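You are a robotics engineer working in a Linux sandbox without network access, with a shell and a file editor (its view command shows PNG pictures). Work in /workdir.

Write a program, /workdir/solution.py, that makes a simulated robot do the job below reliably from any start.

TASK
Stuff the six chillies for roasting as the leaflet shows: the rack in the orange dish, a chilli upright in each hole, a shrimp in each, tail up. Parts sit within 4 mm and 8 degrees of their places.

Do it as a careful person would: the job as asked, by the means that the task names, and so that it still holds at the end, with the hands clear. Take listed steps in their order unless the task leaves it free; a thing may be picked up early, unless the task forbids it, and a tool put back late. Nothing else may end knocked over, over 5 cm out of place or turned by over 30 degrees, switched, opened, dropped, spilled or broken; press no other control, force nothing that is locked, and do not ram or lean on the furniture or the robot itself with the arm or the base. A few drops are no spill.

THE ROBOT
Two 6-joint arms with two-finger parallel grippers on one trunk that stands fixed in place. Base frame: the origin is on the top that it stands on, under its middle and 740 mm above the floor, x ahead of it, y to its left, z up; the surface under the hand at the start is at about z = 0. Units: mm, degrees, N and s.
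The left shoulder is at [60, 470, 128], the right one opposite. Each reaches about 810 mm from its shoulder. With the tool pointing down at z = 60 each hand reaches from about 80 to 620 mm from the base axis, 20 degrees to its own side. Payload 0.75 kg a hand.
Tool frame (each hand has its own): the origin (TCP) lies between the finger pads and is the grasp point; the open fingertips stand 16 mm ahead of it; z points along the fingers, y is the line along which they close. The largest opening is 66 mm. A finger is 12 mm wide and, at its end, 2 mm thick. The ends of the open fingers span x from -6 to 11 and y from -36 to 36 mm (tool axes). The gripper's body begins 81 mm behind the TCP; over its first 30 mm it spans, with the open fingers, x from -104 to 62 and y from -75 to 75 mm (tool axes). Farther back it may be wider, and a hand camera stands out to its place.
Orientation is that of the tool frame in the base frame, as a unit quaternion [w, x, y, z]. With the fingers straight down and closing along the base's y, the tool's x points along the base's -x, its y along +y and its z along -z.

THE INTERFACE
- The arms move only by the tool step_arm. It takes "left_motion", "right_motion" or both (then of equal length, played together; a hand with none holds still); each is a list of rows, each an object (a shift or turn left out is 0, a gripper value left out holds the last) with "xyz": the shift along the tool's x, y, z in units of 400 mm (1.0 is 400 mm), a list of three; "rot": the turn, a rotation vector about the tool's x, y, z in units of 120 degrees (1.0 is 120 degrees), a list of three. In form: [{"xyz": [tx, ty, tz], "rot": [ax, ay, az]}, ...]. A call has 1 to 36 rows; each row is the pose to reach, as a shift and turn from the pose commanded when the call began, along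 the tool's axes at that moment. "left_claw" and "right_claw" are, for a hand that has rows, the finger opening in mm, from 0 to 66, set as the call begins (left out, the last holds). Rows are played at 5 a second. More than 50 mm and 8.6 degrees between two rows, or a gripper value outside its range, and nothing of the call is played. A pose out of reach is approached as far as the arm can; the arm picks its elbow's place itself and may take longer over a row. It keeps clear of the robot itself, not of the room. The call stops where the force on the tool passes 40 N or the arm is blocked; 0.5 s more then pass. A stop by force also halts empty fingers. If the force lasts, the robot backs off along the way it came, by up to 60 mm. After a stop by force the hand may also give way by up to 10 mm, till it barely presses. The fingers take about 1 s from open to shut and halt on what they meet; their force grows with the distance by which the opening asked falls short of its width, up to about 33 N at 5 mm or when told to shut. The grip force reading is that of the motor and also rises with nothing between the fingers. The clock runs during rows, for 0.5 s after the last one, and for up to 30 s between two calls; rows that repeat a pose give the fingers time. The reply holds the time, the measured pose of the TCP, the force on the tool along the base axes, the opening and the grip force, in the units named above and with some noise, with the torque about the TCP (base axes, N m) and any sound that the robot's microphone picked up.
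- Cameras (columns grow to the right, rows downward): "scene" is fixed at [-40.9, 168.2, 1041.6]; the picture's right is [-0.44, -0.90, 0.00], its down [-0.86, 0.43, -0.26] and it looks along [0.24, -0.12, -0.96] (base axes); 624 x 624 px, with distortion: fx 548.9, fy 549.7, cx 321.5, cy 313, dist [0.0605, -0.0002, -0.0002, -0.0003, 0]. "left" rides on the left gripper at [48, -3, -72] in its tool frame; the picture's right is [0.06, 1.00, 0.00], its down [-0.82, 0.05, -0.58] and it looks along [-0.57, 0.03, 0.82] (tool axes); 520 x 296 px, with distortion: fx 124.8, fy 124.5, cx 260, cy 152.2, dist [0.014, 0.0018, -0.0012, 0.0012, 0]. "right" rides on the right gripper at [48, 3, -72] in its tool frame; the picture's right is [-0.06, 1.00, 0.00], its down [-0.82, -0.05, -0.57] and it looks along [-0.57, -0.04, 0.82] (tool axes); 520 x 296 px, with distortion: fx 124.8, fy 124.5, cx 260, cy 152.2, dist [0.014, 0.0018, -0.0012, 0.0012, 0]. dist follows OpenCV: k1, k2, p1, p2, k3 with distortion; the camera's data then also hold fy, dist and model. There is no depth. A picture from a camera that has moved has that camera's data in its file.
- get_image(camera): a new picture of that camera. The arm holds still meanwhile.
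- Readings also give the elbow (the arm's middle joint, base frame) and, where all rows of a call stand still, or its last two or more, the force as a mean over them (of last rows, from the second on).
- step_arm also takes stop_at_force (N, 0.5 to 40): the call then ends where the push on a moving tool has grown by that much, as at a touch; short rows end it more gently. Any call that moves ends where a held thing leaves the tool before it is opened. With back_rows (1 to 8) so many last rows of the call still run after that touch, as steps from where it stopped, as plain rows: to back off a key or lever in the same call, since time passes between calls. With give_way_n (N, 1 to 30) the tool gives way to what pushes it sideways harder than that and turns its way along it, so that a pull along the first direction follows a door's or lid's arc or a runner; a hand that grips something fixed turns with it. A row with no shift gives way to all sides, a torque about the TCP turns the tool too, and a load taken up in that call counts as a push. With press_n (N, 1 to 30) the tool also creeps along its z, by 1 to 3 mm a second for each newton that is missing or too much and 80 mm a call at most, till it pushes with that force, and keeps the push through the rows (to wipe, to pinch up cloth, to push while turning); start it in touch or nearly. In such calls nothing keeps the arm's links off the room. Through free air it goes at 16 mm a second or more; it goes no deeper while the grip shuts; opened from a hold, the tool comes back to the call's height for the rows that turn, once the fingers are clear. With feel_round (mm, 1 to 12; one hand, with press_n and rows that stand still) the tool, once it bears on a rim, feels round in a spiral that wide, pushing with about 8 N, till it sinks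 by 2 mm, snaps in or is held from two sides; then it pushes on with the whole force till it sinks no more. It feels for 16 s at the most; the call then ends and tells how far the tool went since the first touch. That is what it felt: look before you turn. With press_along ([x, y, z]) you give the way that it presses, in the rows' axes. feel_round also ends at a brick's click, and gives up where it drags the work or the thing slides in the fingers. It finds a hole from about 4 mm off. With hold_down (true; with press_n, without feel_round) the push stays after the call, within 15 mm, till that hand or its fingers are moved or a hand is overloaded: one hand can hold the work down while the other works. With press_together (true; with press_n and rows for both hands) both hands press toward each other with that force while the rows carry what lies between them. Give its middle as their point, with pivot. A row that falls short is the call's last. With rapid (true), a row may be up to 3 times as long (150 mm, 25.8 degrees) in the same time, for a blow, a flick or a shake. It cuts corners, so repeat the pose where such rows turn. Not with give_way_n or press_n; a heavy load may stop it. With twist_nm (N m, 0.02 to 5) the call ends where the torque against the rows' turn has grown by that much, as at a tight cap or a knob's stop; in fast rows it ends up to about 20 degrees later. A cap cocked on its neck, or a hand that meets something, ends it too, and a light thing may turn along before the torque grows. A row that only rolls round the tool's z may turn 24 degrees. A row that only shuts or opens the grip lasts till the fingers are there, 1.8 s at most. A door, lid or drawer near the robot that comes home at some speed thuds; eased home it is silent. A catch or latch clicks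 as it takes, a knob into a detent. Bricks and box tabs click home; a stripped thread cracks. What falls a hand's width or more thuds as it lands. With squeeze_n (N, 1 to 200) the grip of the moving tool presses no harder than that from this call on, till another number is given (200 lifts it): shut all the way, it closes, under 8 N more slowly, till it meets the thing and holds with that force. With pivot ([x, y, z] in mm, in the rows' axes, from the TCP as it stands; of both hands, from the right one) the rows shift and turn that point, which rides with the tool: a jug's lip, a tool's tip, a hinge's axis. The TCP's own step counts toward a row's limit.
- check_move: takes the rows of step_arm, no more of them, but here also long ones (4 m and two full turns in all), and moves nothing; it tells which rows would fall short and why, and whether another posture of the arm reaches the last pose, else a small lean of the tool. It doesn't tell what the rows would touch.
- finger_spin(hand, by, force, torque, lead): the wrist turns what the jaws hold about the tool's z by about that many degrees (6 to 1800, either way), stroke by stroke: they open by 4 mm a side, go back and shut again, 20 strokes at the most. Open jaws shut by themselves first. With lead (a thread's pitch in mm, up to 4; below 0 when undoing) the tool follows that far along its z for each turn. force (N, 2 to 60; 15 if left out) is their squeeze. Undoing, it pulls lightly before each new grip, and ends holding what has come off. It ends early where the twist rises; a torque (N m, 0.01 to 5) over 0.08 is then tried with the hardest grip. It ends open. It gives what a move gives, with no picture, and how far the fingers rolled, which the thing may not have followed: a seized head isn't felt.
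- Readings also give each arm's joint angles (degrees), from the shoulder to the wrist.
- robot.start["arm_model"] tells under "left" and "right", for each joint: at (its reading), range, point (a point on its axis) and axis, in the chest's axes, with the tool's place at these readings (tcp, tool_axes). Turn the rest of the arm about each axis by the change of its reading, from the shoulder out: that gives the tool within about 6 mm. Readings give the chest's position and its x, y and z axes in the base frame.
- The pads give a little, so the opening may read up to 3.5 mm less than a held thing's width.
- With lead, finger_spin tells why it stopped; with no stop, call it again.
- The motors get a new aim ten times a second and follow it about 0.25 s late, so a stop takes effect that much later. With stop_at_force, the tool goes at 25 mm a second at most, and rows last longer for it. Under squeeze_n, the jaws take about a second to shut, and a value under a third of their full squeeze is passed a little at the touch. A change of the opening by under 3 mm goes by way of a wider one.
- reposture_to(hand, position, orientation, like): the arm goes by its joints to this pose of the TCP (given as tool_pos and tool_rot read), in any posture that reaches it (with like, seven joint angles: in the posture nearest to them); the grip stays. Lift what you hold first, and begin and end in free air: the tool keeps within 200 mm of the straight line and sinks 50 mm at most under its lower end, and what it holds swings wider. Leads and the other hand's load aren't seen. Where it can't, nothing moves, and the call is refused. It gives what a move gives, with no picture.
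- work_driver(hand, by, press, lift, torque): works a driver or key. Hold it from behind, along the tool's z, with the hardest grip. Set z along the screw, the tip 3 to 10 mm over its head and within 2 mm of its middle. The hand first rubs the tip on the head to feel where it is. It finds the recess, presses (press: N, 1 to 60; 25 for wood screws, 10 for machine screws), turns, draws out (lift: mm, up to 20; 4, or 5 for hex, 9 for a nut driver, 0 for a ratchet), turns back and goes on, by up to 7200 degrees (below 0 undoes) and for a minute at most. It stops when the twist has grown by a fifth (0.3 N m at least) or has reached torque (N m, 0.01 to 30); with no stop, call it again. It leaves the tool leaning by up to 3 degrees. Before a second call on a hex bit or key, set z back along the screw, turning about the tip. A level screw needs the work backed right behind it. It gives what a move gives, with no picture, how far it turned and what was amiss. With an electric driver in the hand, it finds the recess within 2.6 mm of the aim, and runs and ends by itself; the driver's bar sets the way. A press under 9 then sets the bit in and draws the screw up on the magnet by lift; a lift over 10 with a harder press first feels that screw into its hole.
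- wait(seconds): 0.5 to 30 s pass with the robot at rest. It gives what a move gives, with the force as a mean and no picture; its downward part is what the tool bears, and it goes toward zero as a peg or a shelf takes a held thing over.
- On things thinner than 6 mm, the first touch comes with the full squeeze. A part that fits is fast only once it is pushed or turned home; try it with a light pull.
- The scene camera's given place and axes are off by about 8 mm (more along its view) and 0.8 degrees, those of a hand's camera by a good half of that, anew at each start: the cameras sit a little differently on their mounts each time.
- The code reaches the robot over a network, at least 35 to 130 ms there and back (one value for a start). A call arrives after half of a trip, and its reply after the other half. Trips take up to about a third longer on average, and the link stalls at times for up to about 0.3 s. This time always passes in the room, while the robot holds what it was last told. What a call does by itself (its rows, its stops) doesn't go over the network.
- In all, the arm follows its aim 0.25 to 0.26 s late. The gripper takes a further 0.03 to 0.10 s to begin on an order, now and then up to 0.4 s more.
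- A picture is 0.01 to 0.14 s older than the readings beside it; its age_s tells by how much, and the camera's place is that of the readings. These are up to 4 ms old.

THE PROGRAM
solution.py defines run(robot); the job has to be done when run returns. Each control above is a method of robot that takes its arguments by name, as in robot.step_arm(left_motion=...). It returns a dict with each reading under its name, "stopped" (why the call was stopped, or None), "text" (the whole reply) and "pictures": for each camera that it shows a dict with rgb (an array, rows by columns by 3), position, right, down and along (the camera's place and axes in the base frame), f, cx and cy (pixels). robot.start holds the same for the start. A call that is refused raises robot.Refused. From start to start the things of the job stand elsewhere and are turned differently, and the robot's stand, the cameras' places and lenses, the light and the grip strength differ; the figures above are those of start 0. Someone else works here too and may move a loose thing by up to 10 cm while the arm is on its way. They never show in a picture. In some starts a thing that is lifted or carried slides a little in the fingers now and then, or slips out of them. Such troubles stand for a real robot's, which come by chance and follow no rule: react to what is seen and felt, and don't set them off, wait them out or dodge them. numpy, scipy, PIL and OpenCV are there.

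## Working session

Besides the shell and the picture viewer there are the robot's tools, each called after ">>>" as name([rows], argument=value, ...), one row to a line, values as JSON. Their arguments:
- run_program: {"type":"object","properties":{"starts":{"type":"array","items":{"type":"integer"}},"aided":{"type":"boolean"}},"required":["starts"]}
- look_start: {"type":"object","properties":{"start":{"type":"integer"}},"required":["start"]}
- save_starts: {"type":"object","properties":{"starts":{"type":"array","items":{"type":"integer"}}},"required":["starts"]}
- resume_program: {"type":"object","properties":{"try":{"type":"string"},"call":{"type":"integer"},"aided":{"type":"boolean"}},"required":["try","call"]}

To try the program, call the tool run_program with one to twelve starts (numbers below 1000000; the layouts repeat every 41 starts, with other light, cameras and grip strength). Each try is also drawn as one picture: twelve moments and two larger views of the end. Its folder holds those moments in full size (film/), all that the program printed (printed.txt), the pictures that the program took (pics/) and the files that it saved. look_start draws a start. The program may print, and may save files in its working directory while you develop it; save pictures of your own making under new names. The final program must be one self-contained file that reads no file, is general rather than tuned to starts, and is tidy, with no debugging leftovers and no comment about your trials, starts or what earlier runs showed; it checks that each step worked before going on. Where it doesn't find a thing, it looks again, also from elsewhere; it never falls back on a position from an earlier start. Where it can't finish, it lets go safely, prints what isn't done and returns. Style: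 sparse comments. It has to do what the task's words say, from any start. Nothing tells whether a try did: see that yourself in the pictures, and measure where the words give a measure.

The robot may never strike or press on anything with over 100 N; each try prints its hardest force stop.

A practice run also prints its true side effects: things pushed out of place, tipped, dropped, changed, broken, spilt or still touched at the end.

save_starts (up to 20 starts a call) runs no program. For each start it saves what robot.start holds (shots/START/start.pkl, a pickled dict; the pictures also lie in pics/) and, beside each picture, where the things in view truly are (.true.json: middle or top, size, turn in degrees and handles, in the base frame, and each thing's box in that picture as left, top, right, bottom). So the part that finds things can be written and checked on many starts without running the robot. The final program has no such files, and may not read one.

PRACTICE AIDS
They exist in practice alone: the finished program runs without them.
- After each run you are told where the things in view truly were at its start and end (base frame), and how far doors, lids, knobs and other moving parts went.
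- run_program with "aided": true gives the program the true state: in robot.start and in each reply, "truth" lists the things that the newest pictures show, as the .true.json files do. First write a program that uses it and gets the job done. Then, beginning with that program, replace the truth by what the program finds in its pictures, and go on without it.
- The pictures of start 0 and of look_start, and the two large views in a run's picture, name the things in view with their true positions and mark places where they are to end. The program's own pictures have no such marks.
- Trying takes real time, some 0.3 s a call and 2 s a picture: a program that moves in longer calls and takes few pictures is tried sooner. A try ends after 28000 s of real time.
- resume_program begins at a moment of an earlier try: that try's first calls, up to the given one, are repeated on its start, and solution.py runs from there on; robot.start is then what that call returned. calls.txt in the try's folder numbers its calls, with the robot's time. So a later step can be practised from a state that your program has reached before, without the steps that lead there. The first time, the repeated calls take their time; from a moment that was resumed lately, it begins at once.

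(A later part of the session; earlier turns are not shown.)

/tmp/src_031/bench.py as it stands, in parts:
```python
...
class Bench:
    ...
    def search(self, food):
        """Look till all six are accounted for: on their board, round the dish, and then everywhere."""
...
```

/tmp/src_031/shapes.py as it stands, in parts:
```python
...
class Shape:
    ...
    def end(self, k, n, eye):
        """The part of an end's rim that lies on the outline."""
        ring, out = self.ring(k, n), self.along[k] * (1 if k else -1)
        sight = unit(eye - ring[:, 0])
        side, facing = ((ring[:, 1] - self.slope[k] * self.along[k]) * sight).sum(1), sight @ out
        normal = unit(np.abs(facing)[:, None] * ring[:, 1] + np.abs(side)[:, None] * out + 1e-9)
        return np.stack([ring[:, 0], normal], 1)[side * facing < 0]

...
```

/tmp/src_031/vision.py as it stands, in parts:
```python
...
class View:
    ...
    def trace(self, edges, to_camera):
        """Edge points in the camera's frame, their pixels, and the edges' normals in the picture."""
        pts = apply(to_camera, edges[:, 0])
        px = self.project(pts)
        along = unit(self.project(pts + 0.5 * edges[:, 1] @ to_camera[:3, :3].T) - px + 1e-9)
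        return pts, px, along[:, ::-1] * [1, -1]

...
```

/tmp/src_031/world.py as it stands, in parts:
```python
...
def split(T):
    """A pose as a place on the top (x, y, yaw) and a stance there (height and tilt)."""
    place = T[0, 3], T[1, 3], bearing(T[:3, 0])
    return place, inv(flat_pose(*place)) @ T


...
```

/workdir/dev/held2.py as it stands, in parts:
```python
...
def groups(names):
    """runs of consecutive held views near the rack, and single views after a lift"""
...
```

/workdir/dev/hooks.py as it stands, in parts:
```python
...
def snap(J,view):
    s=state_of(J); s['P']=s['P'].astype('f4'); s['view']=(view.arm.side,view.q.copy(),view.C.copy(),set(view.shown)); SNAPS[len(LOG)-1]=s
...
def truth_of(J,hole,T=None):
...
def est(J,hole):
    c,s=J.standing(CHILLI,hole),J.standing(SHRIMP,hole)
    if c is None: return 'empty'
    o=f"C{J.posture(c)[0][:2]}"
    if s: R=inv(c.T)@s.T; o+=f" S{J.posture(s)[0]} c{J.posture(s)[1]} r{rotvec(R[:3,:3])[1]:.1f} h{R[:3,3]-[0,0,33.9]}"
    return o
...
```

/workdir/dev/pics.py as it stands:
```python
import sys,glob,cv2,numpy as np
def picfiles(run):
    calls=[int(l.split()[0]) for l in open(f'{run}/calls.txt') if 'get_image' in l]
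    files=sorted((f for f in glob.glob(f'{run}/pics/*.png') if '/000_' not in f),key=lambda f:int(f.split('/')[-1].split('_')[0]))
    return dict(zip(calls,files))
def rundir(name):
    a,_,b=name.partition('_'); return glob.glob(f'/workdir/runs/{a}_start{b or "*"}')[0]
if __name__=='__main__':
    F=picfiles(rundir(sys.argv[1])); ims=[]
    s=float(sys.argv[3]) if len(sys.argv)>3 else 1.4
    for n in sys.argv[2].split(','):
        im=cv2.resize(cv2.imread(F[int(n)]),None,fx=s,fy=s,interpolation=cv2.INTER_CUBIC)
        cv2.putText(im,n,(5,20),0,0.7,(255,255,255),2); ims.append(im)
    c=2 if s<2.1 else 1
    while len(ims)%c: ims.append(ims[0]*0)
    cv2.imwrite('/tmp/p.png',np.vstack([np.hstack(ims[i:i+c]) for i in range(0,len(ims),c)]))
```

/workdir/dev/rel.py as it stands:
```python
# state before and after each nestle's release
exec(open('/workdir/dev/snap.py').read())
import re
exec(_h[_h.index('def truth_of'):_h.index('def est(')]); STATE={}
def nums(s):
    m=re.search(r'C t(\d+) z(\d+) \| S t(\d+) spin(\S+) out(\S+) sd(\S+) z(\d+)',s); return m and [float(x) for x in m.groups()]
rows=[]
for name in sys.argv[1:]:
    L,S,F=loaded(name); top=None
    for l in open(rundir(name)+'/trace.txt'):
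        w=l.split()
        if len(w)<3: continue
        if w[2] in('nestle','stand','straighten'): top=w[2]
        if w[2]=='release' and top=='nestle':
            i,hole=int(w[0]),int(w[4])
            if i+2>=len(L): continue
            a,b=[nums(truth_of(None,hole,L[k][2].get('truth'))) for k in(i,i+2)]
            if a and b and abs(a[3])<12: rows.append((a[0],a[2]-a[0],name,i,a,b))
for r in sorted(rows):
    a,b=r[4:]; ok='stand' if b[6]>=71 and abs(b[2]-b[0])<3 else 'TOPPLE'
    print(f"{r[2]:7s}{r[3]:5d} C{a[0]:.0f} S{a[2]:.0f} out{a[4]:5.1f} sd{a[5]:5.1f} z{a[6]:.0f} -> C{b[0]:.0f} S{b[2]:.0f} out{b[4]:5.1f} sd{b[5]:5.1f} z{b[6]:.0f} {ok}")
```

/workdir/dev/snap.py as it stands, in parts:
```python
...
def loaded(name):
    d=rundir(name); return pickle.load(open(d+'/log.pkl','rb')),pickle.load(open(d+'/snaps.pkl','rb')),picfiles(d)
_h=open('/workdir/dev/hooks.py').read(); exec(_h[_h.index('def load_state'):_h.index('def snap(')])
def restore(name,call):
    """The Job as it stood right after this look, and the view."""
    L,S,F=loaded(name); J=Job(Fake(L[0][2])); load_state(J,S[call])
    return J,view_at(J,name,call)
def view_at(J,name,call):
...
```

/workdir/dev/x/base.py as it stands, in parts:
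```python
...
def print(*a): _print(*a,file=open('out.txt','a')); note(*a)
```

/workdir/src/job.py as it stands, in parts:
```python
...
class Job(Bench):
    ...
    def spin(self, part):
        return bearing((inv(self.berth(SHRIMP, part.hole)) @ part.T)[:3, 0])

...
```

>>> run_program(starts=[16,19,20,21], aided=true)

```text
start 16: the program ran to its end; ended at 2281 s after 1500 calls; force stops 0; side effects: prawn is still touched; picture: runs/032_start16/film.png
truly, at the start (base frame, mm): roasting dish middle [245.0, 36.0, 13.0], turned -94.0 degrees; chilli rack middle [417.0, 46.0, 35.0], turned -80.0 degrees; hollow chilli middle [247.0, 370.0, 21.0], turned -138.0 degrees; whole shrimp middle [170.0, -187.0, 16.0], turned -170.0 degrees; hollow chilli middle [265.0, 255.0, 21.0], turned -152.0 degrees; whole shrimp middle [174.0, -303.0, 16.0], turned 176.0 degrees; hollow chilli middle [320.0, 381.0, 21.0], turned -155.0 degrees; whole shrimp middle [244.0, -185.0, 16.0], turned 173.0 degrees; hollow chilli middle [338.0, 267.0, 21.0], turned -141.0 degrees; whole shrimp middle [248.0, -301.0, 16.0], turned -173.0 degrees; hollow chilli middle [393.0, 393.0, 21.0], turned -139.0 degrees; whole shrimp middle [318.0, -183.0, 16.0], turned -171.0 degrees; hollow chilli middle [411.0, 278.0, 21.0], turned -150.0 degrees; whole shrimp middle [322.0, -299.0, 16.0], turned 178.0 degrees; chilli board middle [329.0, 324.0, 4.0], turned -81.0 degrees; shrimp board middle [246.0, -243.0, 4.0], turned -88.0 degrees
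truly, at the end (base frame, mm): roasting dish middle [245.0, 36.0, 13.0], turned -94.0 degrees; chilli rack middle [248.0, 38.0, 39.0], turned -93.0 degrees; hollow chilli middle [218.0, 39.0, 40.0], turned -22.0 degrees; whole shrimp middle [199.0, 99.0, 68.0], turned 178.0 degrees; hollow chilli middle [221.0, 96.0, 40.0], turned -20.0 degrees; whole shrimp middle [196.0, 43.0, 68.0], turned 179.0 degrees; hollow chilli middle [276.0, -21.0, 40.0], turned -57.0 degrees; whole shrimp middle [202.0, -20.0, 72.0], turned -180.0 degrees; hollow chilli middle [280.0, 93.0, 40.0], turned 159.0 degrees; whole shrimp middle [296.0, 33.0, 71.0], turned -4.0 degrees; hollow chilli middle [217.0, -18.0, 40.0], turned -57.0 degrees; whole shrimp middle [298.0, -21.0, 68.0], turned -3.0 degrees; hollow chilli middle [278.0, 35.0, 40.0], turned -21.0 degrees; whole shrimp middle [289.0, 93.0, 79.0], turned -3.0 degrees; chilli board middle [329.0, 324.0, 4.0], turned -81.0 degrees; shrimp board middle [254.0, -241.0, 4.0], turned -89.0 degrees
r=f(self,*a,**k)
           ~^^^^^^^^^^^^^
  File "solution.py", line 1475, in look
    view = View(arm, self.robot.get_image(camera=arm.side)["pictures"][arm.side])
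                     ~~~~~~~~~~~~~~~~~~~~^^^^^^^^^^^^^^^^^
  File "solution.py", line 2398, in f
    if len(LOG)>LIMIT: raise RuntimeError('call limit')
                       ^^^^^^^^^^^^^^^^^^^^^^^^^^^^^^^^
RuntimeError: call limit

calls 1501 t 2280.6

start 19: the program ran to its end; ended at 2280 s after 1500 calls; force stops 0; side effects: none; picture: runs/032_start19/film.png
truly, at the start (base frame, mm): roasting dish middle [284.0, 31.0, 13.0], turned -96.0 degrees; chilli rack middle [452.0, 16.0, 35.0], turned -89.0 degrees; hollow chilli middle [229.0, 395.0, 21.0], turned -149.0 degrees; whole shrimp middle [176.0, -218.0, 16.0], turned -177.0 degrees; hollow chilli middle [225.0, 279.0, 21.0], turned -163.0 degrees; whole shrimp middle [166.0, -334.0, 16.0], turned 169.0 degrees; hollow chilli middle [303.0, 392.0, 21.0], turned -166.0 degrees; whole shrimp middle [249.0, -224.0, 16.0], turned 166.0 degrees; hollow chilli middle [299.0, 276.0, 21.0], turned -152.0 degrees; whole shrimp middle [240.0, -340.0, 16.0], turned -180.0 degrees; hollow chilli middle [377.0, 389.0, 21.0], turned -150.0 degrees; whole shrimp middle [323.0, -230.0, 16.0], turned -178.0 degrees; hollow chilli middle [373.0, 273.0, 21.0], turned -161.0 degrees; whole shrimp middle [314.0, -346.0, 16.0], turned 171.0 degrees; chilli board middle [301.0, 334.0, 4.0], turned -92.0 degrees; shrimp board middle [245.0, -282.0, 4.0], turned -95.0 degrees
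truly, at the end (base frame, mm): roasting dish middle [234.0, 35.0, 13.0], turned -91.0 degrees; chilli rack middle [235.0, 37.0, 39.0], turned -92.0 degrees; hollow chilli middle [262.0, -22.0, 40.0], turned -55.0 degrees; whole shrimp middle [191.0, 94.0, 71.0], turned -180.0 degrees; hollow chilli middle [208.0, 94.0, 40.0], turned -21.0 degrees; whole shrimp middle [188.0, -20.0, 72.0], turned 179.0 degrees; hollow chilli middle [265.0, 36.0, 40.0], turned -20.0 degrees; whole shrimp middle [187.0, 41.0, 71.0], turned 179.0 degrees; hollow chilli middle [205.0, 38.0, 40.0], turned -20.0 degrees; hollow chilli middle [268.0, 92.0, 40.0], turned 160.0 degrees; whole shrimp middle [278.0, -22.0, 72.0], turned -2.0 degrees; hollow chilli middle [205.0, -20.0, 40.0], turned -56.0 degrees; whole shrimp middle [284.0, 35.0, 70.0], turned -2.0 degrees; shrimp board middle [247.0, -281.0, 4.0], turned -94.0 degrees; chilli board middle [301.0, 334.0, 4.0], turned -92.0 degrees; chilli leaflet middle [625.0, 20.0, 133.0], turned -90.0 degrees
Setback: the left arm was stopped: stopped in row 5 (left hand): the arm was blocked; the commanded pose is now the measured one.
r=f(self,*a,**k)
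           ~^^^^^^^^^^^^^
  File "solution.py", line 1475, in look
    view = View(arm, self.robot.get_image(camera=arm.side)["pictures"][arm.side])
                     ~~~~~~~~~~~~~~~~~~~~^^^^^^^^^^^^^^^^^
  File "solution.py", line 2398, in f
    if len(LOG)>LIMIT: raise RuntimeError('call limit')
                       ^^^^^^^^^^^^^^^^^^^^^^^^^^^^^^^^
RuntimeError: call limit

calls 1501 t 2280.4

start 20: the program ran to its end; ended at 2350 s after 1500 calls; force stops 0; side effects: none; picture: runs/032_start20/film.png
truly, at the start (base frame, mm): roasting dish middle [299.0, 9.0, 13.0], turned -93.0 degrees; chilli rack middle [450.0, 10.0, 35.0], turned -88.0 degrees; hollow chilli middle [197.0, 353.0, 21.0], turned -154.0 degrees; whole shrimp middle [224.0, -262.0, 16.0], turned -165.0 degrees; hollow chilli middle [183.0, 238.0, 21.0], turned -168.0 degrees; whole shrimp middle [237.0, -377.0, 16.0], turned -179.0 degrees; hollow chilli middle [271.0, 344.0, 21.0], turned -171.0 degrees; whole shrimp middle [297.0, -253.0, 16.0], turned 178.0 degrees; hollow chilli middle [256.0, 229.0, 21.0], turned -157.0 degrees; whole shrimp middle [310.0, -369.0, 16.0], turned -168.0 degrees; hollow chilli middle [344.0, 335.0, 21.0], turned -155.0 degrees; whole shrimp middle [371.0, -245.0, 16.0], turned -166.0 degrees; hollow chilli middle [330.0, 220.0, 21.0], turned -166.0 degrees; whole shrimp middle [384.0, -360.0, 16.0], turned -177.0 degrees; chilli board middle [264.0, 286.0, 4.0], turned -97.0 degrees; shrimp board middle [304.0, -311.0, 4.0], turned -83.0 degrees
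truly, at the end (base frame, mm): roasting dish middle [305.0, 2.0, 13.0], turned -94.0 degrees; chilli rack middle [309.0, -1.0, 39.0], turned -94.0 degrees; hollow chilli middle [339.0, -3.0, 40.0], turned 37.0 degrees; whole shrimp middle [360.0, -60.0, 65.0], turned -4.0 degrees; hollow chilli middle [336.0, -60.0, 40.0], turned -94.0 degrees; whole shrimp middle [261.0, 61.0, 68.0], turned 170.0 degrees; hollow chilli middle [283.0, 59.0, 40.0], turned -136.0 degrees; whole shrimp middle [297.0, -253.0, 16.0], turned 177.0 degrees; hollow chilli middle [256.0, 229.0, 21.0], turned -157.0 degrees; whole shrimp middle [360.0, 2.0, 65.0], turned 18.0 degrees; hollow chilli middle [280.0, 1.0, 48.0], turned 19.0 degrees; whole shrimp middle [371.0, -245.0, 16.0], turned -167.0 degrees; hollow chilli middle [330.0, 220.0, 21.0], turned -166.0 degrees; whole shrimp middle [384.0, -360.0, 16.0], turned -178.0 degrees; shrimp board middle [304.0, -311.0, 4.0], turned -84.0 degrees; chilli board middle [264.0, 287.0, 4.0], turned -97.0 degrees
ack: a chilli isn't where it was.
Setback: a chilli isn't where it was.
Setback: a chilli isn't where it was.
Setback: a chilli isn't where it was.
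Setback: a chilli isn't where it was.
Setback: a chilli isn't where it was.
Setback: a chilli isn't where it was.
Setback: a chilli isn't where it was.
Setback: a chilli isn't where it was.
Setback: a chilli isn't where it was.
Setback: a chilli isn't where it was.
Setback: a chilli isn't where it was.
Setback: a chilli isn't where it was.
Setback: the fingers missed the shrimp.
Setback: the left arm has no clear way.
Setback: the left arm has no clear way.
Setback: the left arm has no clear way.
Setback: the left arm has no clear way.
Setback: a chilli isn't where it was.
Setback: a chilli isn't where it was.
Setback: no way to grip the shrimp from above.
Setback: no way to grip the shrimp from above.
Setback: no way to grip the shrimp from above.
Setback: no way to grip the shrimp from above.
Setback: no way to grip the shrimp from above.
Setback: a chilli isn't where it was.
Setback: a chilli isn't where it was.
Setback: a chilli isn't where it was.
Setback: a chilli isn't where it was.
Setback: a chilli isn't where it was.
Setback: a chilli isn't where it was.
Setback: a chilli isn't where it was.
Setback: a chilli isn't where it was.
Setback: no way to grip the shrimp from above.
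Setback: no way to grip the shrimp from above.
Setback: no way to grip the shrimp from above.
Setback: no way to grip the shrimp from above.
Setback: no way to grip the shrimp from above.
Setback: a chilli isn't where it was.
Setback: a chilli isn't where it was.
Setback: a chilli isn't where it was.
Setback: a chilli isn't where it was.
Setback: a chilli isn't where it was.
Setback: a chilli isn't where it was.
Setback: a chilli isn't where it was.
Setback: the shrimp left the fingers.
Setback: no way to grip the shrimp from above.
Setback: no way to grip the shrimp from above.
Setback: no way to grip the shrimp from above.
Setback: no way to grip the shrimp from above.
Setback: no way to grip the shrimp from above.
^^^^^^^^^^^^^^^^^^^^^^^^^^^
  File "solution.py", line 274, in play
    self.take(self.robot.step_arm(**{self.side + "_motion": rows}, **options))
              ~~~~~~~~~~~~~~~~~~~^^^^^^^^^^^^^^^^^^^^^^^^^^^^^^^^^^^^^^^^^^^^
  File "solution.py", line 2398, in f
    if len(LOG)>LIMIT: raise RuntimeError('call limit')
                       ^^^^^^^^^^^^^^^^^^^^^^^^^^^^^^^^
RuntimeError: call limit

calls 1501 t 2350.0

start 21: the program ran to its end; ended at 2337 s after 1500 calls; force stops 0; side effects: none; picture: runs/032_start21/film.png
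truly, at the start (base frame, mm): roasting dish middle [265.0, 18.0, 13.0], turned -92.0 degrees; chilli rack middle [446.0, 24.0, 35.0], turned -89.0 degrees; hollow chilli middle [251.0, 397.0, 21.0], turned -169.0 degrees; whole shrimp middle [278.0, -232.0, 16.0], turned 174.0 degrees; hollow chilli middle [207.0, 289.0, 21.0], turned 177.0 degrees; whole shrimp middle [249.0, -344.0, 16.0], turned 160.0 degrees; hollow chilli middle [319.0, 369.0, 21.0], turned 174.0 degrees; whole shrimp middle [349.0, -251.0, 16.0], turned 157.0 degrees; hollow chilli middle [276.0, 261.0, 21.0], turned -172.0 degrees; whole shrimp middle [320.0, -363.0, 16.0], turned 171.0 degrees; hollow chilli middle [388.0, 341.0, 21.0], turned -170.0 degrees; whole shrimp middle [421.0, -269.0, 16.0], turned 173.0 degrees; hollow chilli middle [344.0, 234.0, 21.0], turned 179.0 degrees; whole shrimp middle [392.0, -381.0, 16.0], turned 162.0 degrees; shrimp board middle [335.0, -307.0, 4.0], turned -104.0 degrees; chilli board middle [297.0, 315.0, 4.0], turned -112.0 degrees
truly, at the end (base frame, mm): roasting dish middle [265.0, 18.0, 13.0], turned -92.0 degrees; chilli rack middle [265.0, 20.0, 39.0], turned -91.0 degrees; hollow chilli middle [294.0, 20.0, 40.0], turned -19.0 degrees; whole shrimp middle [212.0, 25.0, 66.0], turned 177.0 degrees; hollow chilli middle [296.0, 77.0, 40.0], turned -163.0 degrees; whole shrimp middle [311.0, 20.0, 71.0], turned -1.0 degrees; hollow chilli middle [235.0, -36.0, 40.0], turned -19.0 degrees; whole shrimp middle [219.0, -37.0, 72.0], turned -180.0 degrees; hollow chilli middle [294.0, -37.0, 40.0], turned -55.0 degrees; whole shrimp middle [317.0, -37.0, 68.0], turned -1.0 degrees; hollow chilli middle [235.0, 21.0, 40.0], turned -22.0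 degrees; whole shrimp middle [218.0, 81.0, 71.0], turned 178.0 degrees; hollow chilli middle [236.0, 78.0, 40.0], turned -19.0 degrees; whole shrimp middle [318.0, 79.0, 67.0], turned 0.0 degrees; shrimp board middle [332.0, -305.0, 4.0], turned -105.0 degrees; chilli board middle [297.0, 315.0, 4.0], turned -112.0 degrees
^^^^^^^^^^^^^^^^^^^^^^^^^^^
  File "solution.py", line 274, in play
    self.take(self.robot.step_arm(**{self.side + "_motion": rows}, **options))
              ~~~~~~~~~~~~~~~~~~~^^^^^^^^^^^^^^^^^^^^^^^^^^^^^^^^^^^^^^^^^^^^
  File "solution.py", line 2398, in f
    if len(LOG)>LIMIT: raise RuntimeError('call limit')
                       ^^^^^^^^^^^^^^^^^^^^^^^^^^^^^^^^
RuntimeError: call limit

calls 1501 t 2336.8
```

```bash
cd /workdir; for d in runs/032_*; do echo $d; grep -c ' nestle ' $d/trace.txt; grep -c 'nudge_rack' $d/trace.txt; grep -h 'SETBACK' $d/trace.txt | cut -c1-120 | head -8; grep '#insp' $d/trace.txt | tail -6 | cut -c1-170; done
```

```text
runs/032_start16
30
1
1387  2139s  #insp 3 R3,2,1  C t2 z40 | S t8 spin2 out6.1 sd-1.3 z68 || C[0.7 3.2] S[4.4 5.4 1.1] c[ 6.4 -1.4 -1.7] r2.1 h[3.1 0.6 0.3]
1391  2149s  #insp 4 R3,2,1  C t2 z40 | S t6 spin2 out4.2 sd-3.3 z69 || C[1.9 1.4] S[5.8 2.1 1.5] c[ 4.7 -2.7 -0.7] r0.8 h[3.4 0.2 0.2]
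1395  2159s  #insp 5 R3,2,1  C t6 z40 | S t6 spin3 out-3.1 sd3.4 z72 || C[-0.7 -5.5] S[-0.5 -7.1  2.6] c[-2.3  3.2  2.1] r-1.7 h[ 2.4  2.1 -0.1]
1399  2168s   #insp 0 R3,2,1  C t5 z40 | S t5 spin0 out1.9 sd-2.6 z71 || C[-2.3 -2.5] S[-4.3 -1.2  0.3] c[1.6 3.2 0.7] r1.3 h[2.6 0.4 0.3]
1448  2221s   #insp 0 R3,2,1  C t1 z40 | S t7 spin0 out6.0 sd-0.9 z68 || C[0.1 2.8] S[-1.1  7.   0.5] c[ 5.8  1.5 -2.4] r4.2 h[1.7 0.8 0.1]
1478  2258s   #insp 0 R3,2,1  C t0 z40 | S t4 spin0 out6.1 sd1.1 z69 || C[0.2 2.4] S[0.7 4.2 0.1] c[ 5.3 -0.5 -1.3] r1.8 h[ 2.7 -0.1  0.2]
runs/032_start19
31
0
  59   108s    SETBACK in travel the left arm was stopped: stopped in row 5 (left hand): the arm was blocked; the comman
  59   108s   SETBACK in bring_rack the left arm was stopped: stopped in row 5 (left hand): the arm was blocked; the com
  59   108s  SETBACK in seat_rack the left arm was stopped: stopped in row 5 (left hand): the arm was blocked; the comma
1384  2113s   #insp 2 R1,2,-1  C t2 z40 | S t11 spin0 out5.0 sd0.2 z67 || C[0. 3.] S[ 1.2 10.3 -0.2] c[ 5.2  0.4 -3.1] r7.3 h[-0.6  1.1  0.6]
1415  2156s   #insp 2 R1,2,-1  C t6 z40 | S t6 spin0 out-2.0 sd0.5 z72 || C[ 0.8 -5.6] S[ 0.9 -6.9 -0.2] c[-2.1  0.   1.7] r-1.3 h[ 2.5  0.7 -0.5]
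1419  2165s   #insp 3 R1,2,-1  C t1 z40 | S t10 spin1 out6.0 sd1.8 z67 || C[-0.3  2.7] S[-1.   8.8 -0.6] c[ 5.5  1.  -2.7] r6.2 h[0.5 0.7 0.5]
1444  2199s   #insp 3 R1,2,-1  C t6 z40 | S t6 spin1 out-3.0 sd0.5 z72 || C[-0.4 -6. ] S[-1.  -7.5  0.2] c[-2.9 -0.3  2.3] r-1.6 h[ 2.1 -1.   0. ]
1472  2235s   #insp 3 R1,2,-1  C t4 z40 | S t4 spin1 out-4.2 sd5.5 z71 || C[-2.2 -4. ] S[-1.4 -5.6  0.6] c[-3.4  4.5  1.4] r-1.6 h[ 0.2  3.2 -0.1]
1497  2271s   #insp 3 R1,2,-1  C t4 z40 | S t4 spin2 out-1.0 sd1.6 z71 || C[-0.8 -2.6] S[-0.6 -5.4  0.9] c[-0.6  0.6  1.4] r-2.8 h[ 2.8 -0.  -0.3]
runs/032_start20
59
7
 144   268s    SETBACK in close_on a chilli isn't where it was
 144   268s   SETBACK in fetch a chilli isn't where it was
 144   268s  SETBACK in fill a chilli isn't where it was
 149   279s    SETBACK in close_on a chilli isn't where it was
 149   279s   SETBACK in fetch a chilli isn't where it was
 149   279s  SETBACK in fill a chilli isn't where it was
 154   290s    SETBACK in close_on a chilli isn't where it was
 154   290s   SETBACK in fetch a chilli isn't where it was
1335  2102s   #insp 3 R5,-3,0  C t1 z40 | S t10 spin4 out5.1 sd-0.5 z67 || C[-0.9  2. ] S[1.4 7.7 2.3] c[ 4.9 -0.2 -3.7] r5.7 h[ 0.6 -0.3 -1. ]
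1349  2132s   #insp 3 R6,-3,0  C t3 z40 | S t13 spin-6 out3.9 sd2.4 z67 || C[-4.2  1.2] S[-8.7  8.6 -6.4] c[ 3.3  2.4 -3.9] r7.6 h[-1.5 -0.3 -0.7]
1371  2170s   #insp 3 R6,-3,0  C t5 z40 | S t14 spin7 out5.9 sd3.6 z66 || C[-1.9  4.2] S[-2.7 14.9  5.8] c[ 5.7  1.1 -3.9] r10.6 h[-2.3 -2.8  1.6]
1406  2214s   #insp 3 R5,-2,0  C t0 z40 | S t7 spin-10 out5.3 sd-2.5 z68 || C[-0.6  2.3] S[ 0.3  5.6 -9.6] c[ 5.2 -1.8 -2.4] r3.4 h[ 2.3  1.6 -0.4]
1448  2263s   #insp 3 R6,-3,0  C t3 z40 | S t7 spin7 out3.7 sd6.4 z68 || C[-3.2 -0.3] S[-2.  6.  7.] c[ 3.3  6.1 -2.4] r6.1 h[ 0.3  2.3 -0.1]
1473  2302s   #insp 3 R6,-3,0  C t3 z40 | S t3 spin-6 out2.0 sd1.3 z71 || C[-3.6 -1. ] S[-2.6 -1.7 -6.6] c[1.7 1.1 0.5] r-0.5 h[2.8 1.3 0. ]
runs/032_start21
28
2
1374  2157s   #insp 2 R0,2,1  C t5 z40 | S t5 spin3 out-2.1 sd-4.8 z71 || C[-2.2 -3.9] S[-1.9 -5.2  2. ] c[-1.7  4.9  1. ] r-1.4 h[ 1.7  3.  -0.5]
1397  2198s   #insp 2 R0,2,1  C t4 z40 | S t3 spin0 out-1.0 sd-0.8 z71 || C[ 0.8 -2.5] S[ 0.2 -4.3  0.2] c[-0.1 -0.1  0.5] r-1.8 h[ 2.6  0.1 -0.8]
1401  2207s   #insp 3 R0,2,1  C t3 z40 | S t9 spin1 out7.0 sd-0.1 z67 || C[0.5 3.8] S[2.  9.8 0.5] c[ 6.6  0.6 -2.3] r6.0 h[0.9 1.6 1.3]
1427  2244s   #insp 3 R0,2,1  C t5 z40 | S t5 spin-1 out-0.9 sd-3.2 z71 || C[ 1.9 -4. ] S[ 3.8 -5.2 -0.2] c[-0.9 -1.9  1.9] r-1.3 h[2.5 0.5 0.3]
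1431  2254s   #insp 1 R0,2,1  C t2 z40 | S t9 spin-1 out2.9 sd-4.9 z68 || C[-2.1  0.9] S[-6.   5.1 -1. ] c[ 3.1  4.4 -2.3] r4.2 h[ 0.2  1.3 -0.3]
1484  2310s   #insp 1 R0,2,1  C t6 z40 | S t6 spin0 out-7.0 sd1.3 z71 || C[ 0.4 -5.9] S[-0.1 -6.6  0.1] c[-5.6 -1.7  0.8] r-0.7 h[-1.3 -1.8 -0.9]
```

```bash
cd /workdir; cat dev/hist.py; python3 dev/rel.py 032_16 032_19 032_21 | awk '{print $3,$NF}' | sort | uniq -c; grep -E '#insp|#misfit| nestle |nudge_rack' runs/032_start19/trace.txt | sed -n '/ nestle /,$p' | cut -d'|' -f1,2 | awk '{$2="";print}' | cut -c1-80 | head -110
```

```text
# changes of the holes that aren't being worked on
exec(open('/workdir/dev/snap.py').read())
import re
exec(_h[_h.index('def truth_of'):_h.index('def est(')]); STATE={}
def nums(s):
    m=re.search(r'C t(\d+) z(\d+) \| S t(\d+) spin(\S+) out(\S+) sd(\S+) z(\d+)',s); return m and [float(x) for x in m.groups()]
for name in sys.argv[1:]:
    L,S,F=loaded(name); ph={}; top=''; k=0
    for l in open(rundir(name)+'/trace.txt'):
        w=l.split()
        if len(w)<3 or not w[0].isdigit(): continue
        if w[2] in('nestle','nudge_rack','fetch','inspect','deliver','straighten','lift_out','seat_rack'): top=w[2]+' '+w[-1]; k=0
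        if w[2] in('reach','grip','travel','look'): k+=w[2]=='reach'; ph.setdefault(int(w[0]),f'{top} {w[2]}{k}')
    keys=sorted(ph); last={}; rk=None
    print(name)
    for i in range(1,len(L)):
        T=L[i][2].get('truth')
        if not T or not any(t['name']=='chilli rack' and t['centre'][2]==39 for t in T): continue
        p=ph[next((k for k in keys if k>=i),keys[-1])]; o=[]
        r=next(t for t in T if t['name']=='chilli rack'); r=(*r['centre'][:2],r['yaw'])
        for h in range(6):
            a=nums(truth_of(None,h,T))
            if a is None: continue
            if p.split()[:2] in(['nestle',str(h)],['deliver',str(h)]): last.pop(h,None); continue
            if h in last and last[h][6]>=71 and (a[0]!=last[h][0] or a[6]<70): o.append(f'h{h}: C{last[h][0]:.0f}>{a[0]:.0f} out{last[h][4]:.1f}>{a[4]:.1f}'+' FELL'*(a[6]<71))
            last[h]=a
        if o or rk and r!=rk: print(' ',i,p,np.subtract(r,rk) if r!=rk else '',*o)
        rk=r
      1 C0 TOPPLE
      1 C2 TOPPLE
      2 C3 TOPPLE
      5 C4 TOPPLE
      4 C4 stand
      6 C5 TOPPLE
     18 C5 stand
     46 C6 stand
      5 C7 stand
272  nestle 0
320  #insp 0 R0,2,-1 C t5 z40 | S t5 spin1 out-0.9 sd0.4 z72
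343  #insp 1 R0,2,-1 C t1 z40 | S t14 spin3 out-0.2 sd-5.6 z72
369  #insp 2 R0,2,-1 C t0 z40 | S t11 spin-2 out2.9 sd-4.7 z71
394  #insp 3 R0,2,-1 C t5 z40 | S t15 spin177 out-41.9 sd-1.9 z67
394  nestle 3
428  #insp 3 R0,1,-1 C t0 z40 | S t6 spin3 out6.0 sd0.8 z68
454  #insp 4 R0,1,-1 C t3 z40 | S t13 spin137 out-36.5 sd13.4 z67
454  nestle 4
490  #insp 4 R0,1,-1 C t4 z40 | S t4 spin-1 out-1.9 sd-2.4 z71
534  #insp 5 R0,1,-1 C t2 z40 | S t15 spin7 out-0.3 sd8.7 z71
541  #misfit 0.72 R0,1,-1
541  nestle 5
565  #insp 5 R0,1,-1 C t6 z40 | S t6 spin1 out-4.0 sd0.5 z72
565  nestle 5
592  #insp 5 R0,1,-1 C t5 z40 | S t5 spin-1 out-3.9 sd-2.5 z72
592  nestle 5
613  #insp 5 R0,1,-1 C t5 z40 | S t5 spin1 out-4.0 sd1.5 z72
613  nestle 5
637  #insp 5 R0,1,-1 C t5 z40 | S t5 spin1 out-2.9 sd-0.4 z72
641  #insp 2 R0,1,-1 C t0 z40 | S t9 spin0 out4.9 sd-4.8 z69
641  nestle 2
732  #insp 2 R0,1,-1 C t4 z40 | S t4 spin1 out-3.9 sd1.5 z71
732  nestle 2
773  #insp 2 R0,1,-1 C t5 z40 | S t5 spin0 out-3.0 sd-0.5 z71
777  #insp 3 R0,1,-1 C t1 z40 | S t9 spin0 out6.0 sd0.8 z68
777  nestle 3
800  #insp 3 R0,1,-1 C t4 z40 | S t4 spin1 out-2.0 sd1.5 z71
804  #insp 1 R0,1,-1 C t1 z40 | S t14 spin10 out2.8 sd-7.7 z69
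804  nestle 1
845  #insp 1 R0,1,-1 C t4 z40 | S t4 spin1 out-0.9 sd2.4 z71
845  nestle 1
865  #insp 1 R0,1,-1 C t0 z40 | S t3 spin1 out5.0 sd0.2 z69
865  nestle 1
914  #insp 1 R0,1,-1 C t0 z40 | S t10 spin0 out6.0 sd-0.9 z67
918  #insp 4 R0,1,-1 C t2 z40 | S t9 spin-1 out4.2 sd-5.2 z68
918  nestle 4
946  #insp 4 R0,1,-1 C t6 z40 | S t6 spin0 out-4.0 sd-0.5 z72
946  nestle 4
970  #insp 4 R0,1,-1 C t4 z40 | S t4 spin2 out-0.9 sd-2.4 z71
976  #misfit 1.01 R0,1,-1
980  #insp 0 R0,1,-1 C t1 z40 | S t7 spin1 out6.0 sd-0.9 z68
984  #insp 1 R0,1,-1 C t0 z40 | S t10 spin0 out6.0 sd-0.9 z67
988  #insp 2 R0,1,-1 C t3 z40 | S t3 spin-1 out-0.1 sd-2.6 z70
992  #insp 3 R0,1,-1 C t2 z40 | S t1 spin1 out-0.0 sd1.6 z70
996  #insp 4 R0,1,-1 C t4 z40 | S t4 spin2 out-0.9 sd-2.4 z71
1000  #insp 5 R0,1,-1 C t0 z40 | S t7 spin0 out5.0 sd-0.1 z68
1004  #insp 0 R0,1,-1 C t1 z40 | S t7 spin1 out6.0 sd-0.9 z68
1004  nestle 0
1034  #insp 0 R0,1,-1 C t6 z40 | S t6 spin-1 out-1.9 sd0.4 z72
1038  #insp 5 R0,1,-1 C t0 z40 | S t7 spin0 out5.0 sd-0.1 z68
1038  nestle 5
1082  #insp 5 R0,1,-1 C t6 z40 | S t6 spin2 out-4.9 sd-1.5 z72
1082  nestle 5
1110  #insp 5 R0,1,-1 C t3 z40 | S t3 spin-1 out-0.9 sd-0.4 z71
1114  #insp 1 R0,1,-1 C t1 z40 | S t11 spin0 out6.0 sd-0.9 z67
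1114  nestle 1
1148  #insp 1 R1,2,-1 C t1 z40 | S t13 spin2 out5.0 sd-1.8 z66
1148  nestle 1
1175  #insp 1 R1,2,-1 C t5 z40 | S t5 spin0 out-2.9 sd2.5 z72
1175  nestle 1
1196  #insp 1 R1,2,-1 C t5 z40 | S t5 spin0 out-2.0 sd0.4 z72
1200  #insp 4 R1,2,-1 C t1 z40 | S t7 spin2 out6.0 sd-0.1 z68
1200  nestle 4
1230  #insp 4 R1,2,-1 C t7 z40 | S t6 spin1 out-4.0 sd0.5 z72
1230  nestle 4
1253  #insp 4 R1,2,-1 C t6 z40 | S t6 spin1 out-4.0 sd-0.5 z72
1253  nestle 4
1272  #insp 4 R1,2,-1 C t6 z40 | S t6 spin2 out-1.9 sd-1.4 z72
1278  #misfit 1.45 R1,2,-1
1282  #insp 0 R1,2,-1 C t2 z40 | S t2 spin0 out1.1 sd0.3 z71
1286  #insp 1 R1,2,-1 C t5 z40 | S t5 spin0 out-1.0 sd0.4 z71
1290  #insp 2 R1,2,-1 C t1 z40 | S t10 spin0 out5.0 sd0.2 z67
1294  #insp 3 R1,2,-1 C t1 z40 | S t9 spin1 out6.0 sd1.8 z67
1298  #insp 4 R1,2,-1 C t6 z40 | S t6 spin2 out-1.9 sd-1.4 z72
1302  #insp 5 R1,2,-1 C t1 z40 | S t7 spin0 out6.0 sd0.9 z68
1302  nestle 5
1333  #insp 5 R1,2,-1 C t6 z40 | S t6 spin1 out-4.0 sd0.5 z72
1333  nestle 5
1354  #insp 5 R1,2,-1 C t6 z40 | S t6 spin1 out-5.0 sd1.5 z72
1354  nestle 5
1380  #insp 5 R1,2,-1 C t6 z40 | S t5 spin1 out-2.0 sd0.6 z72
1384  #insp 2 R1,2,-1 C t2 z40 | S t11 spin0 out5.0 sd0.2 z67
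1384  nestle 2
1415  #insp 2 R1,2,-1 C t6 z40 | S t6 spin0 out-2.0 sd0.5 z72
1419  #insp 3 R1,2,-1 C t1 z40 | S t10 spin1 out6.0 sd1.8 z67
1419  nestle 3
1444  #insp 3 R1,2,-1 C t6 z40 | S t6 spin1 out-3.0 sd0.5 z72
1444  nestle 3
1472  #insp 3 R1,2,-1 C t4 z40 | S t4 spin1 out-4.2 sd5.5 z71
1472  nestle 3
1497  #insp 3 R1,2,-1 C t4 z40 | S t4 spin2 out-1.0 sd1.6 z71
```

```bash
cd /workdir; python3 dev/hist.py 032_19 | cut -c1-150 | head -70; sed -n '/^ 641 .* nestle/,/^ 732/p' runs/032_start19/trace.txt | grep -E '#mouth|poise|tip_ch' | awk '{$2="";$3="";$4="";print}' | cut -c1-150 | head -40
```

```text
032_19
  92 seat_rack 2.50 grip3 [0. 1. 0.]
  165 deliver 0 reach3 [ 0. -1.  0.]
  214 deliver 4 reach3 [0. 1. 0.]
  235 deliver 3 reach3 [ 0. -1.  0.]
  288 nestle 0 look5 [0. 1. 0.]
  403 nestle 3 reach4 [ 0. -1.  0.] h0: C5>4 out-1.0>-1.0
  449 inspect 4 grip0  h0: C4>3 out-0.0>-0.0
  464 nestle 4 reach3  h0: C3>2 out1.0>4.0 FELL
  582 nestle 5 reach5  h4: C4>3 out0.1>0.1
  631 nestle 5 grip5  h4: C3>3 out0.1>3.2 FELL
  670 nestle 2 reach6  h5: C5>4 out-1.9>-1.9
  753 nestle 2 look5  h5: C4>3 out-1.0>-1.0
  811 nestle 1 reach3  h5: C3>2 out0.0>0.0
  819 nestle 1 look5  h2: C5>4 out-3.0>-3.0
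  873 nestle 1 grip2  h3: C4>3 out-2.0>-2.0
  884 nestle 1 reach6  h2: C4>3 out-2.0>-2.0
  932 nestle 4 reach5  h3: C3>2 out-1.0>-1.0
  1011 nestle 0 reach3 [1. 0. 0.]
  1013 nestle 0 reach4 [-1.  0.  0.]
  1016 nestle 0 reach5  h4: C4>3 out-0.9>-0.9
  1056 nestle 5 reach6  h4: C3>2 out0.1>0.1
  1120 nestle 1 grip2 [1. 1. 0.] h0: C6>5 out-1.9>-0.9 h5: C3>4 out-0.9>-1.0
  1121 nestle 1 reach3  h5: C4>3 out-1.0>-1.0
  1133 nestle 1 reach6  h0: C5>4 out-0.9>-0.9
  1142 nestle 1 grip6  h5: C3>2 out0.0>0.0
  1181 nestle 1 grip2  h0: C4>3 out0.1>0.1
  1259 nestle 4 grip2  h0: C3>2 out1.1>1.1
  1308 nestle 5 grip2  h1: C5>4 out-1.0>-1.0
  1315 nestle 5 reach5  h4: C6>5 out-1.9>-1.9
  1348 nestle 5 grip5  h1: C4>3 out0.0>0.0
  1425 nestle 3 grip2  h1: C3>2 out1.0>1.0 h4: C5>4 out-0.9>-0.9 h5: C6>5 out-2.0>-2.0
  1452 nestle 3 reach3  h4: C4>3 out0.1>0.1
652    2
653    R0,1,-1 C t0 z40 | S t4 spin1 out-3.0 sd-0.5 z78 || [-0.6 0.8] back [-3.2 0.4] head [-0.4 0.3 38.7] cam+1 True
655    R0,1,-1 C t2 z40 | S t10 spin1 out-7.0 sd-0.4 z81 || [-1.5 -0.4] back [-7.5 -0.2] head [-1.1 0.1 40.4] cam+1 True
657    R0,1,-1 C t4 z40 | S t12 spin1 out-8.0 sd-0.3 z82 || [-2.6 -1. ] back [-8.6 -0.3] head [-1. -0. 40.8] cam+1 True
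659    R0,1,-1 C t4 z40 | S t13 spin1 out-9.0 sd-1.3 z83 || [-2.7 -0.8] back [-8.5 0.7] head [-0.4 0.3 42.3] cam+1 True
661    R0,1,-1 C t4 z40 | S t14 spin2 out-9.1 sd-2.3 z83 || [-2.9 0.2] back [-8.9 1.8] head [-0.3 1.4 42.1] cam+1 True
663    R0,1,-1 C t4 z40 | S t15 spin1 out-10.0 sd-1.3 z84 || [-3.1 0.4] back [-9.4 0.4] head [-0.2 0.6 42.8] cam+1 True
665    R0,1,-1 C t5 z40 | S t16 spin1 out-10.0 sd-0.3 z85 || [-3.4 -0.2] back [-9.8 -0.3] head [-0.1 0.1 43.2] cam+1 True
667    R0,1,-1 C t5 z40 | S t17 spin1 out-10.0 sd-0.3 z86 || [-3.3 -0.9] back [-9.7 -0.4] head [ 0.4 0.1 44.4] cam+1 True
669    R0,1,-1 C t5 z40 | S t17 spin2 out-9.1 sd-2.3 z88 || [-3.2 0.4] back [-8.7 1.1] head [ 1.4 0.8 46.4] cam+1 True
669    2 [-3.2 0.4]
673    R0,1,-1 C t2 z40 | S t5 spin1 out-1.0 sd-0.6 z74 || [-0.7 -0.5] back [-1.2 -0.2] head [ 2.2 -0.7 35.2] cam+1 True
675    R0,1,-1 C t2 z40 | S t5 spin1 out-2.0 sd-0.5 z74 || [-0.3 -0.8] back [-2.3 0.5] head [ 0.9 0.1 35. ] cam+1 True
677    R0,1,-1 C t2 z40 | S t4 spin1 out-3.0 sd-1.5 z74 || [-0.4 -0.8] back [-3.6 0.8] head [-0.6 0.4 34.6] cam+1 True
679    R0,1,-1 C t3 z40 | S t4 spin1 out-4.0 sd-1.5 z74 || [-0.8 -0.9] back [-4.7 0.7] head [-2. 0.5 35.1] cam+1 True
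682    2
683    R0,1,-1 C t2 z40 | S t3 spin1 out-3.0 sd-0.5 z77 || [-0.9 0.1] back [-4. 0.3] head [-1.6 0.3 37.8] cam+1 True
685    R0,1,-1 C t4 z40 | S t10 spin1 out-7.0 sd-0.4 z80 || [-2.2 -1.2] back [-7.2 -0.4] head [-0.8 -0.5 39.4] cam+1 True
687    R0,1,-1 C t4 z40 | S t11 spin1 out-7.0 sd-1.4 z81 || [-2.2 -1.2] back [-7.5 0.3] head [-0.5 -0.5 40.6] cam+1 True
689    R0,1,-1 C t5 z40 | S t13 spin2 out-9.0 sd-1.3 z82 || [-2.9 -0.7] back [-8.7 0.8] head [-1. -0.2 41.2] cam+1 True
691    R0,1,-1 C t5 z40 | S t14 spin2 out-9.0 sd-1.3 z83 || [-3. -0.6] back [-8.8 0.6] head [-0.4 -0.2 41.4] cam+1 True
693    R0,1,-1 C t5 z40 | S t15 spin2 out-9.1 sd-2.3 z83 || [-3.3 0.4] back [-8.9 1.7] head [ 0. 0.7 41. ] cam+1 True
695    R0,1,-1 C t5 z40 | S t15 spin1 out-10.0 sd-1.3 z84 || [-3.3 0.7] back [-9.3 1. ] head [ 0.1 0.7 42.6] cam+1 True
697    R0,1,-1 C t5 z40 | S t16 spin0 out-10.0 sd-1.3 z85 || [-3.3 0.5] back [-9.6 0.7] head [ 0. 1.2 42.9] cam+1 True
697    2 [-3.3 0.5]
699    R0,1,-1 C t4 z40 | S t5 spin1 out-0.0 sd-0.6 z74 || [-1.7 0.2] back [-0.7 0.7] head [ 2.7 0.3 34.6] cam+1 True
701    R0,1,-1 C t4 z40 | S t5 spin1 out-0.0 sd-0.6 z74 || [-1.7 0.2] back [-0.8 0.5] head [ 2.6 0. 34.7] cam+1 True
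703    R0,1,-1 C t4 z40 | S t4 spin1 out-2.0 sd-1.5 z74 || [-1.9 0.4] back [-2.4 0.8] head [ 0.8 0.5 35. ] cam+1 True
705    R0,1,-1 C t4 z40 | S t4 spin1 out-2.0 sd-0.5 z74 || [-1.9 0.3] back [-2.9 0.6] head [ 0.2 0.3 34.7] cam+1 True
706    2
707    R0,1,-1 C t4 z40 | S t4 spin1 out-2.0 sd-1.5 z77 || [-1.8 0.5] back [-2.2 1.1] head [ 0.7 1. 37.5] cam+1 True
709    R0,1,-1 C t4 z40 | S t10 spin1 out-7.0 sd0.6 z82 || [-3.1 0.2] back [-7.7 -1.3] head [-1.4 -1. 41.1] cam+1 True
711    R0,1,-1 C t4 z40 | S t11 spin1 out-8.0 sd0.7 z81 || [-2.9 0.2] back [-7.6 -1.4] head [-0.5 -1. 40.3] cam+1 True
713    R0,1,-1 C t5 z40 | S t12 spin1 out-9.0 sd0.7 z81 || [-3.1 -1.1] back [-9. -0.8] head [-1.4 -0.3 40. ] cam+1 True
715    R0,1,-1 C t5 z40 | S t12 spin1 out-9.0 sd-1.3 z83 || [-3. -0.7] back [-9.6 0.3] head [-1.9 0.1 41.6] cam+1 True
717    R0,1,-1 C t5 z40 | S t13 spin2 out-9.1 sd-2.3 z82 || [-3.2 -0.2] back [-9.4 1.2] head [-1.4 0.5 41.2] cam+1 True
717    2 [-3.2 -0.2]
719    R0,1,-1 C t4 z40 | S t5 spin1 out-0.0 sd-0.6 z74 || [-1.9 0.5] back [-1. -0.4] head [ 2.5 -0.2 34.9] cam+1 True
721    R0,1,-1 C t4 z40 | S t5 spin1 out-2.0 sd-0.5 z74 || [-2.1 0.5] back [-2.1 0.1] head [ 1.2 0.4 34.9] cam+1 True
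723    R0,1,-1 C t4 z40 | S t4 spin1 out-2.0 sd-0.5 z74 || [-2.2 0.4] back [-2.9 -0.4] head [ 0.3 -0.1 34.6] cam+1 True
```

```bash
cd /workdir; export OMP_NUM_THREADS=1; cat > dev/creep.py <<'EOF'
# episodes of untouched holes: how the chilli's tilt changes with time
exec(open('/workdir/dev/snap.py').read())
import re
exec(_h[_h.index('def truth_of'):_h.index('def est(')]); STATE={}
def nums(s):
    m=re.search(r'C t(\d+) z(\d+)(?: \| S t(\d+) spin(\S+) out(\S+) sd(\S+) z(\d+))?',s); return m and [None if x is None else float(x) for x in m.groups()]
mode=sys.argv[1]
for name in sys.argv[2:]:
    L,S,F=loaded(name); ev=[]
    for l in open(rundir(name)+'/trace.txt'):
        w=l.split()
        if len(w)<3 or not w[0].isdigit(): continue
        if w[2]=='release': ev.append((int(w[0])+2,'rel',int(w[4])))
        if w[2] in('nestle','straighten'): ev.append((int(w[0])+4,'touch',int(w[3])))
        if w[2]=='stand': ev.append((int(w[0])+2,'touch',int(w[4])))
        if w[2]=='nudge_rack': ev+= [(int(w[0]),'touch',h) for h in range(6)]
    for i,k,h in ev:
        if k!='rel': continue
        j=min([a for a,b,c in ev if a>i and c==h and b=='touch']+[len(L)])
        ser=[(L[n][2]['t'],nums(truth_of(None,h,L[n][2]['truth']))) for n in range(i,min(j,len(L))) if L[n][2].get('truth')]
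        ser=[(t,a) for t,a in ser if a]
        if len(ser)<2 or ser[-1][0]-ser[0][0]<60: continue
        a=ser[0][1]; kind='empty' if a[2] is None else 'stand' if a[6]>=71 and abs(a[2]-a[0])<3 else 'top'
        if kind!=mode: continue
        o=f"{name} h{h} C{a[0]:.0f}"+('' if a[2] is None else f" S{a[2]:.0f} sp{a[3]:.0f} o{a[4]:.0f} s{a[5]:.0f} z{a[6]:.0f}")+':'; last=a; n=0
        for t,b in ser:
            if mode=='stand' and b[6] is not None and b[6]<70: o+=f' FELL@{t-ser[0][0]:.0f}'; break
            if b[0]!=last[0] and n<7: o+=f' {b[0]:.0f}@{t-ser[0][0]:.0f}'; n+=1
            last=b
        else: o+=f" end@{t-ser[0][0]:.0f}"+('' if b[2] is None else f" S{b[2]:.0f} o{b[4]:.0f} s{b[5]:.0f} z{b[6]:.0f}")
        print(o)
EOF
python3 dev/creep.py stand 031_4 031_10 032_16 032_19 032_21 | sort -k3,3 -k6,6; echo; python3 dev/creep.py empty 032_16 032_19 032_21; echo;  python3 dev/creep.py top 032_16 032_19 032_21
```

```text
Traceback (most recent call last):
  File "/workdir/dev/creep.py", line 20, in <module>
    ser=[(L[n][2]['t'],nums(truth_of(None,h,L[n][2]['truth']))) for n in range(i,min(j,len(L))) if L[n][2].get('truth')]
          ~~~~~~~^^^^^
KeyError: 't'
Traceback (most recent call last):
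  File "/workdir/dev/creep.py", line 20, in <module>
    ser=[(L[n][2]['t'],nums(truth_of(None,h,L[n][2]['truth']))) for n in range(i,min(j,len(L))) if L[n][2].get('truth')]
          ~~~~~~~^^^^^
KeyError: 't'
Traceback (most recent call last):
  File "/workdir/dev/creep.py", line 20, in <module>
    ser=[(L[n][2]['t'],nums(truth_of(None,h,L[n][2]['truth']))) for n in range(i,min(j,len(L))) if L[n][2].get('truth')]
          ~~~~~~~^^^^^
KeyError: 't'
```

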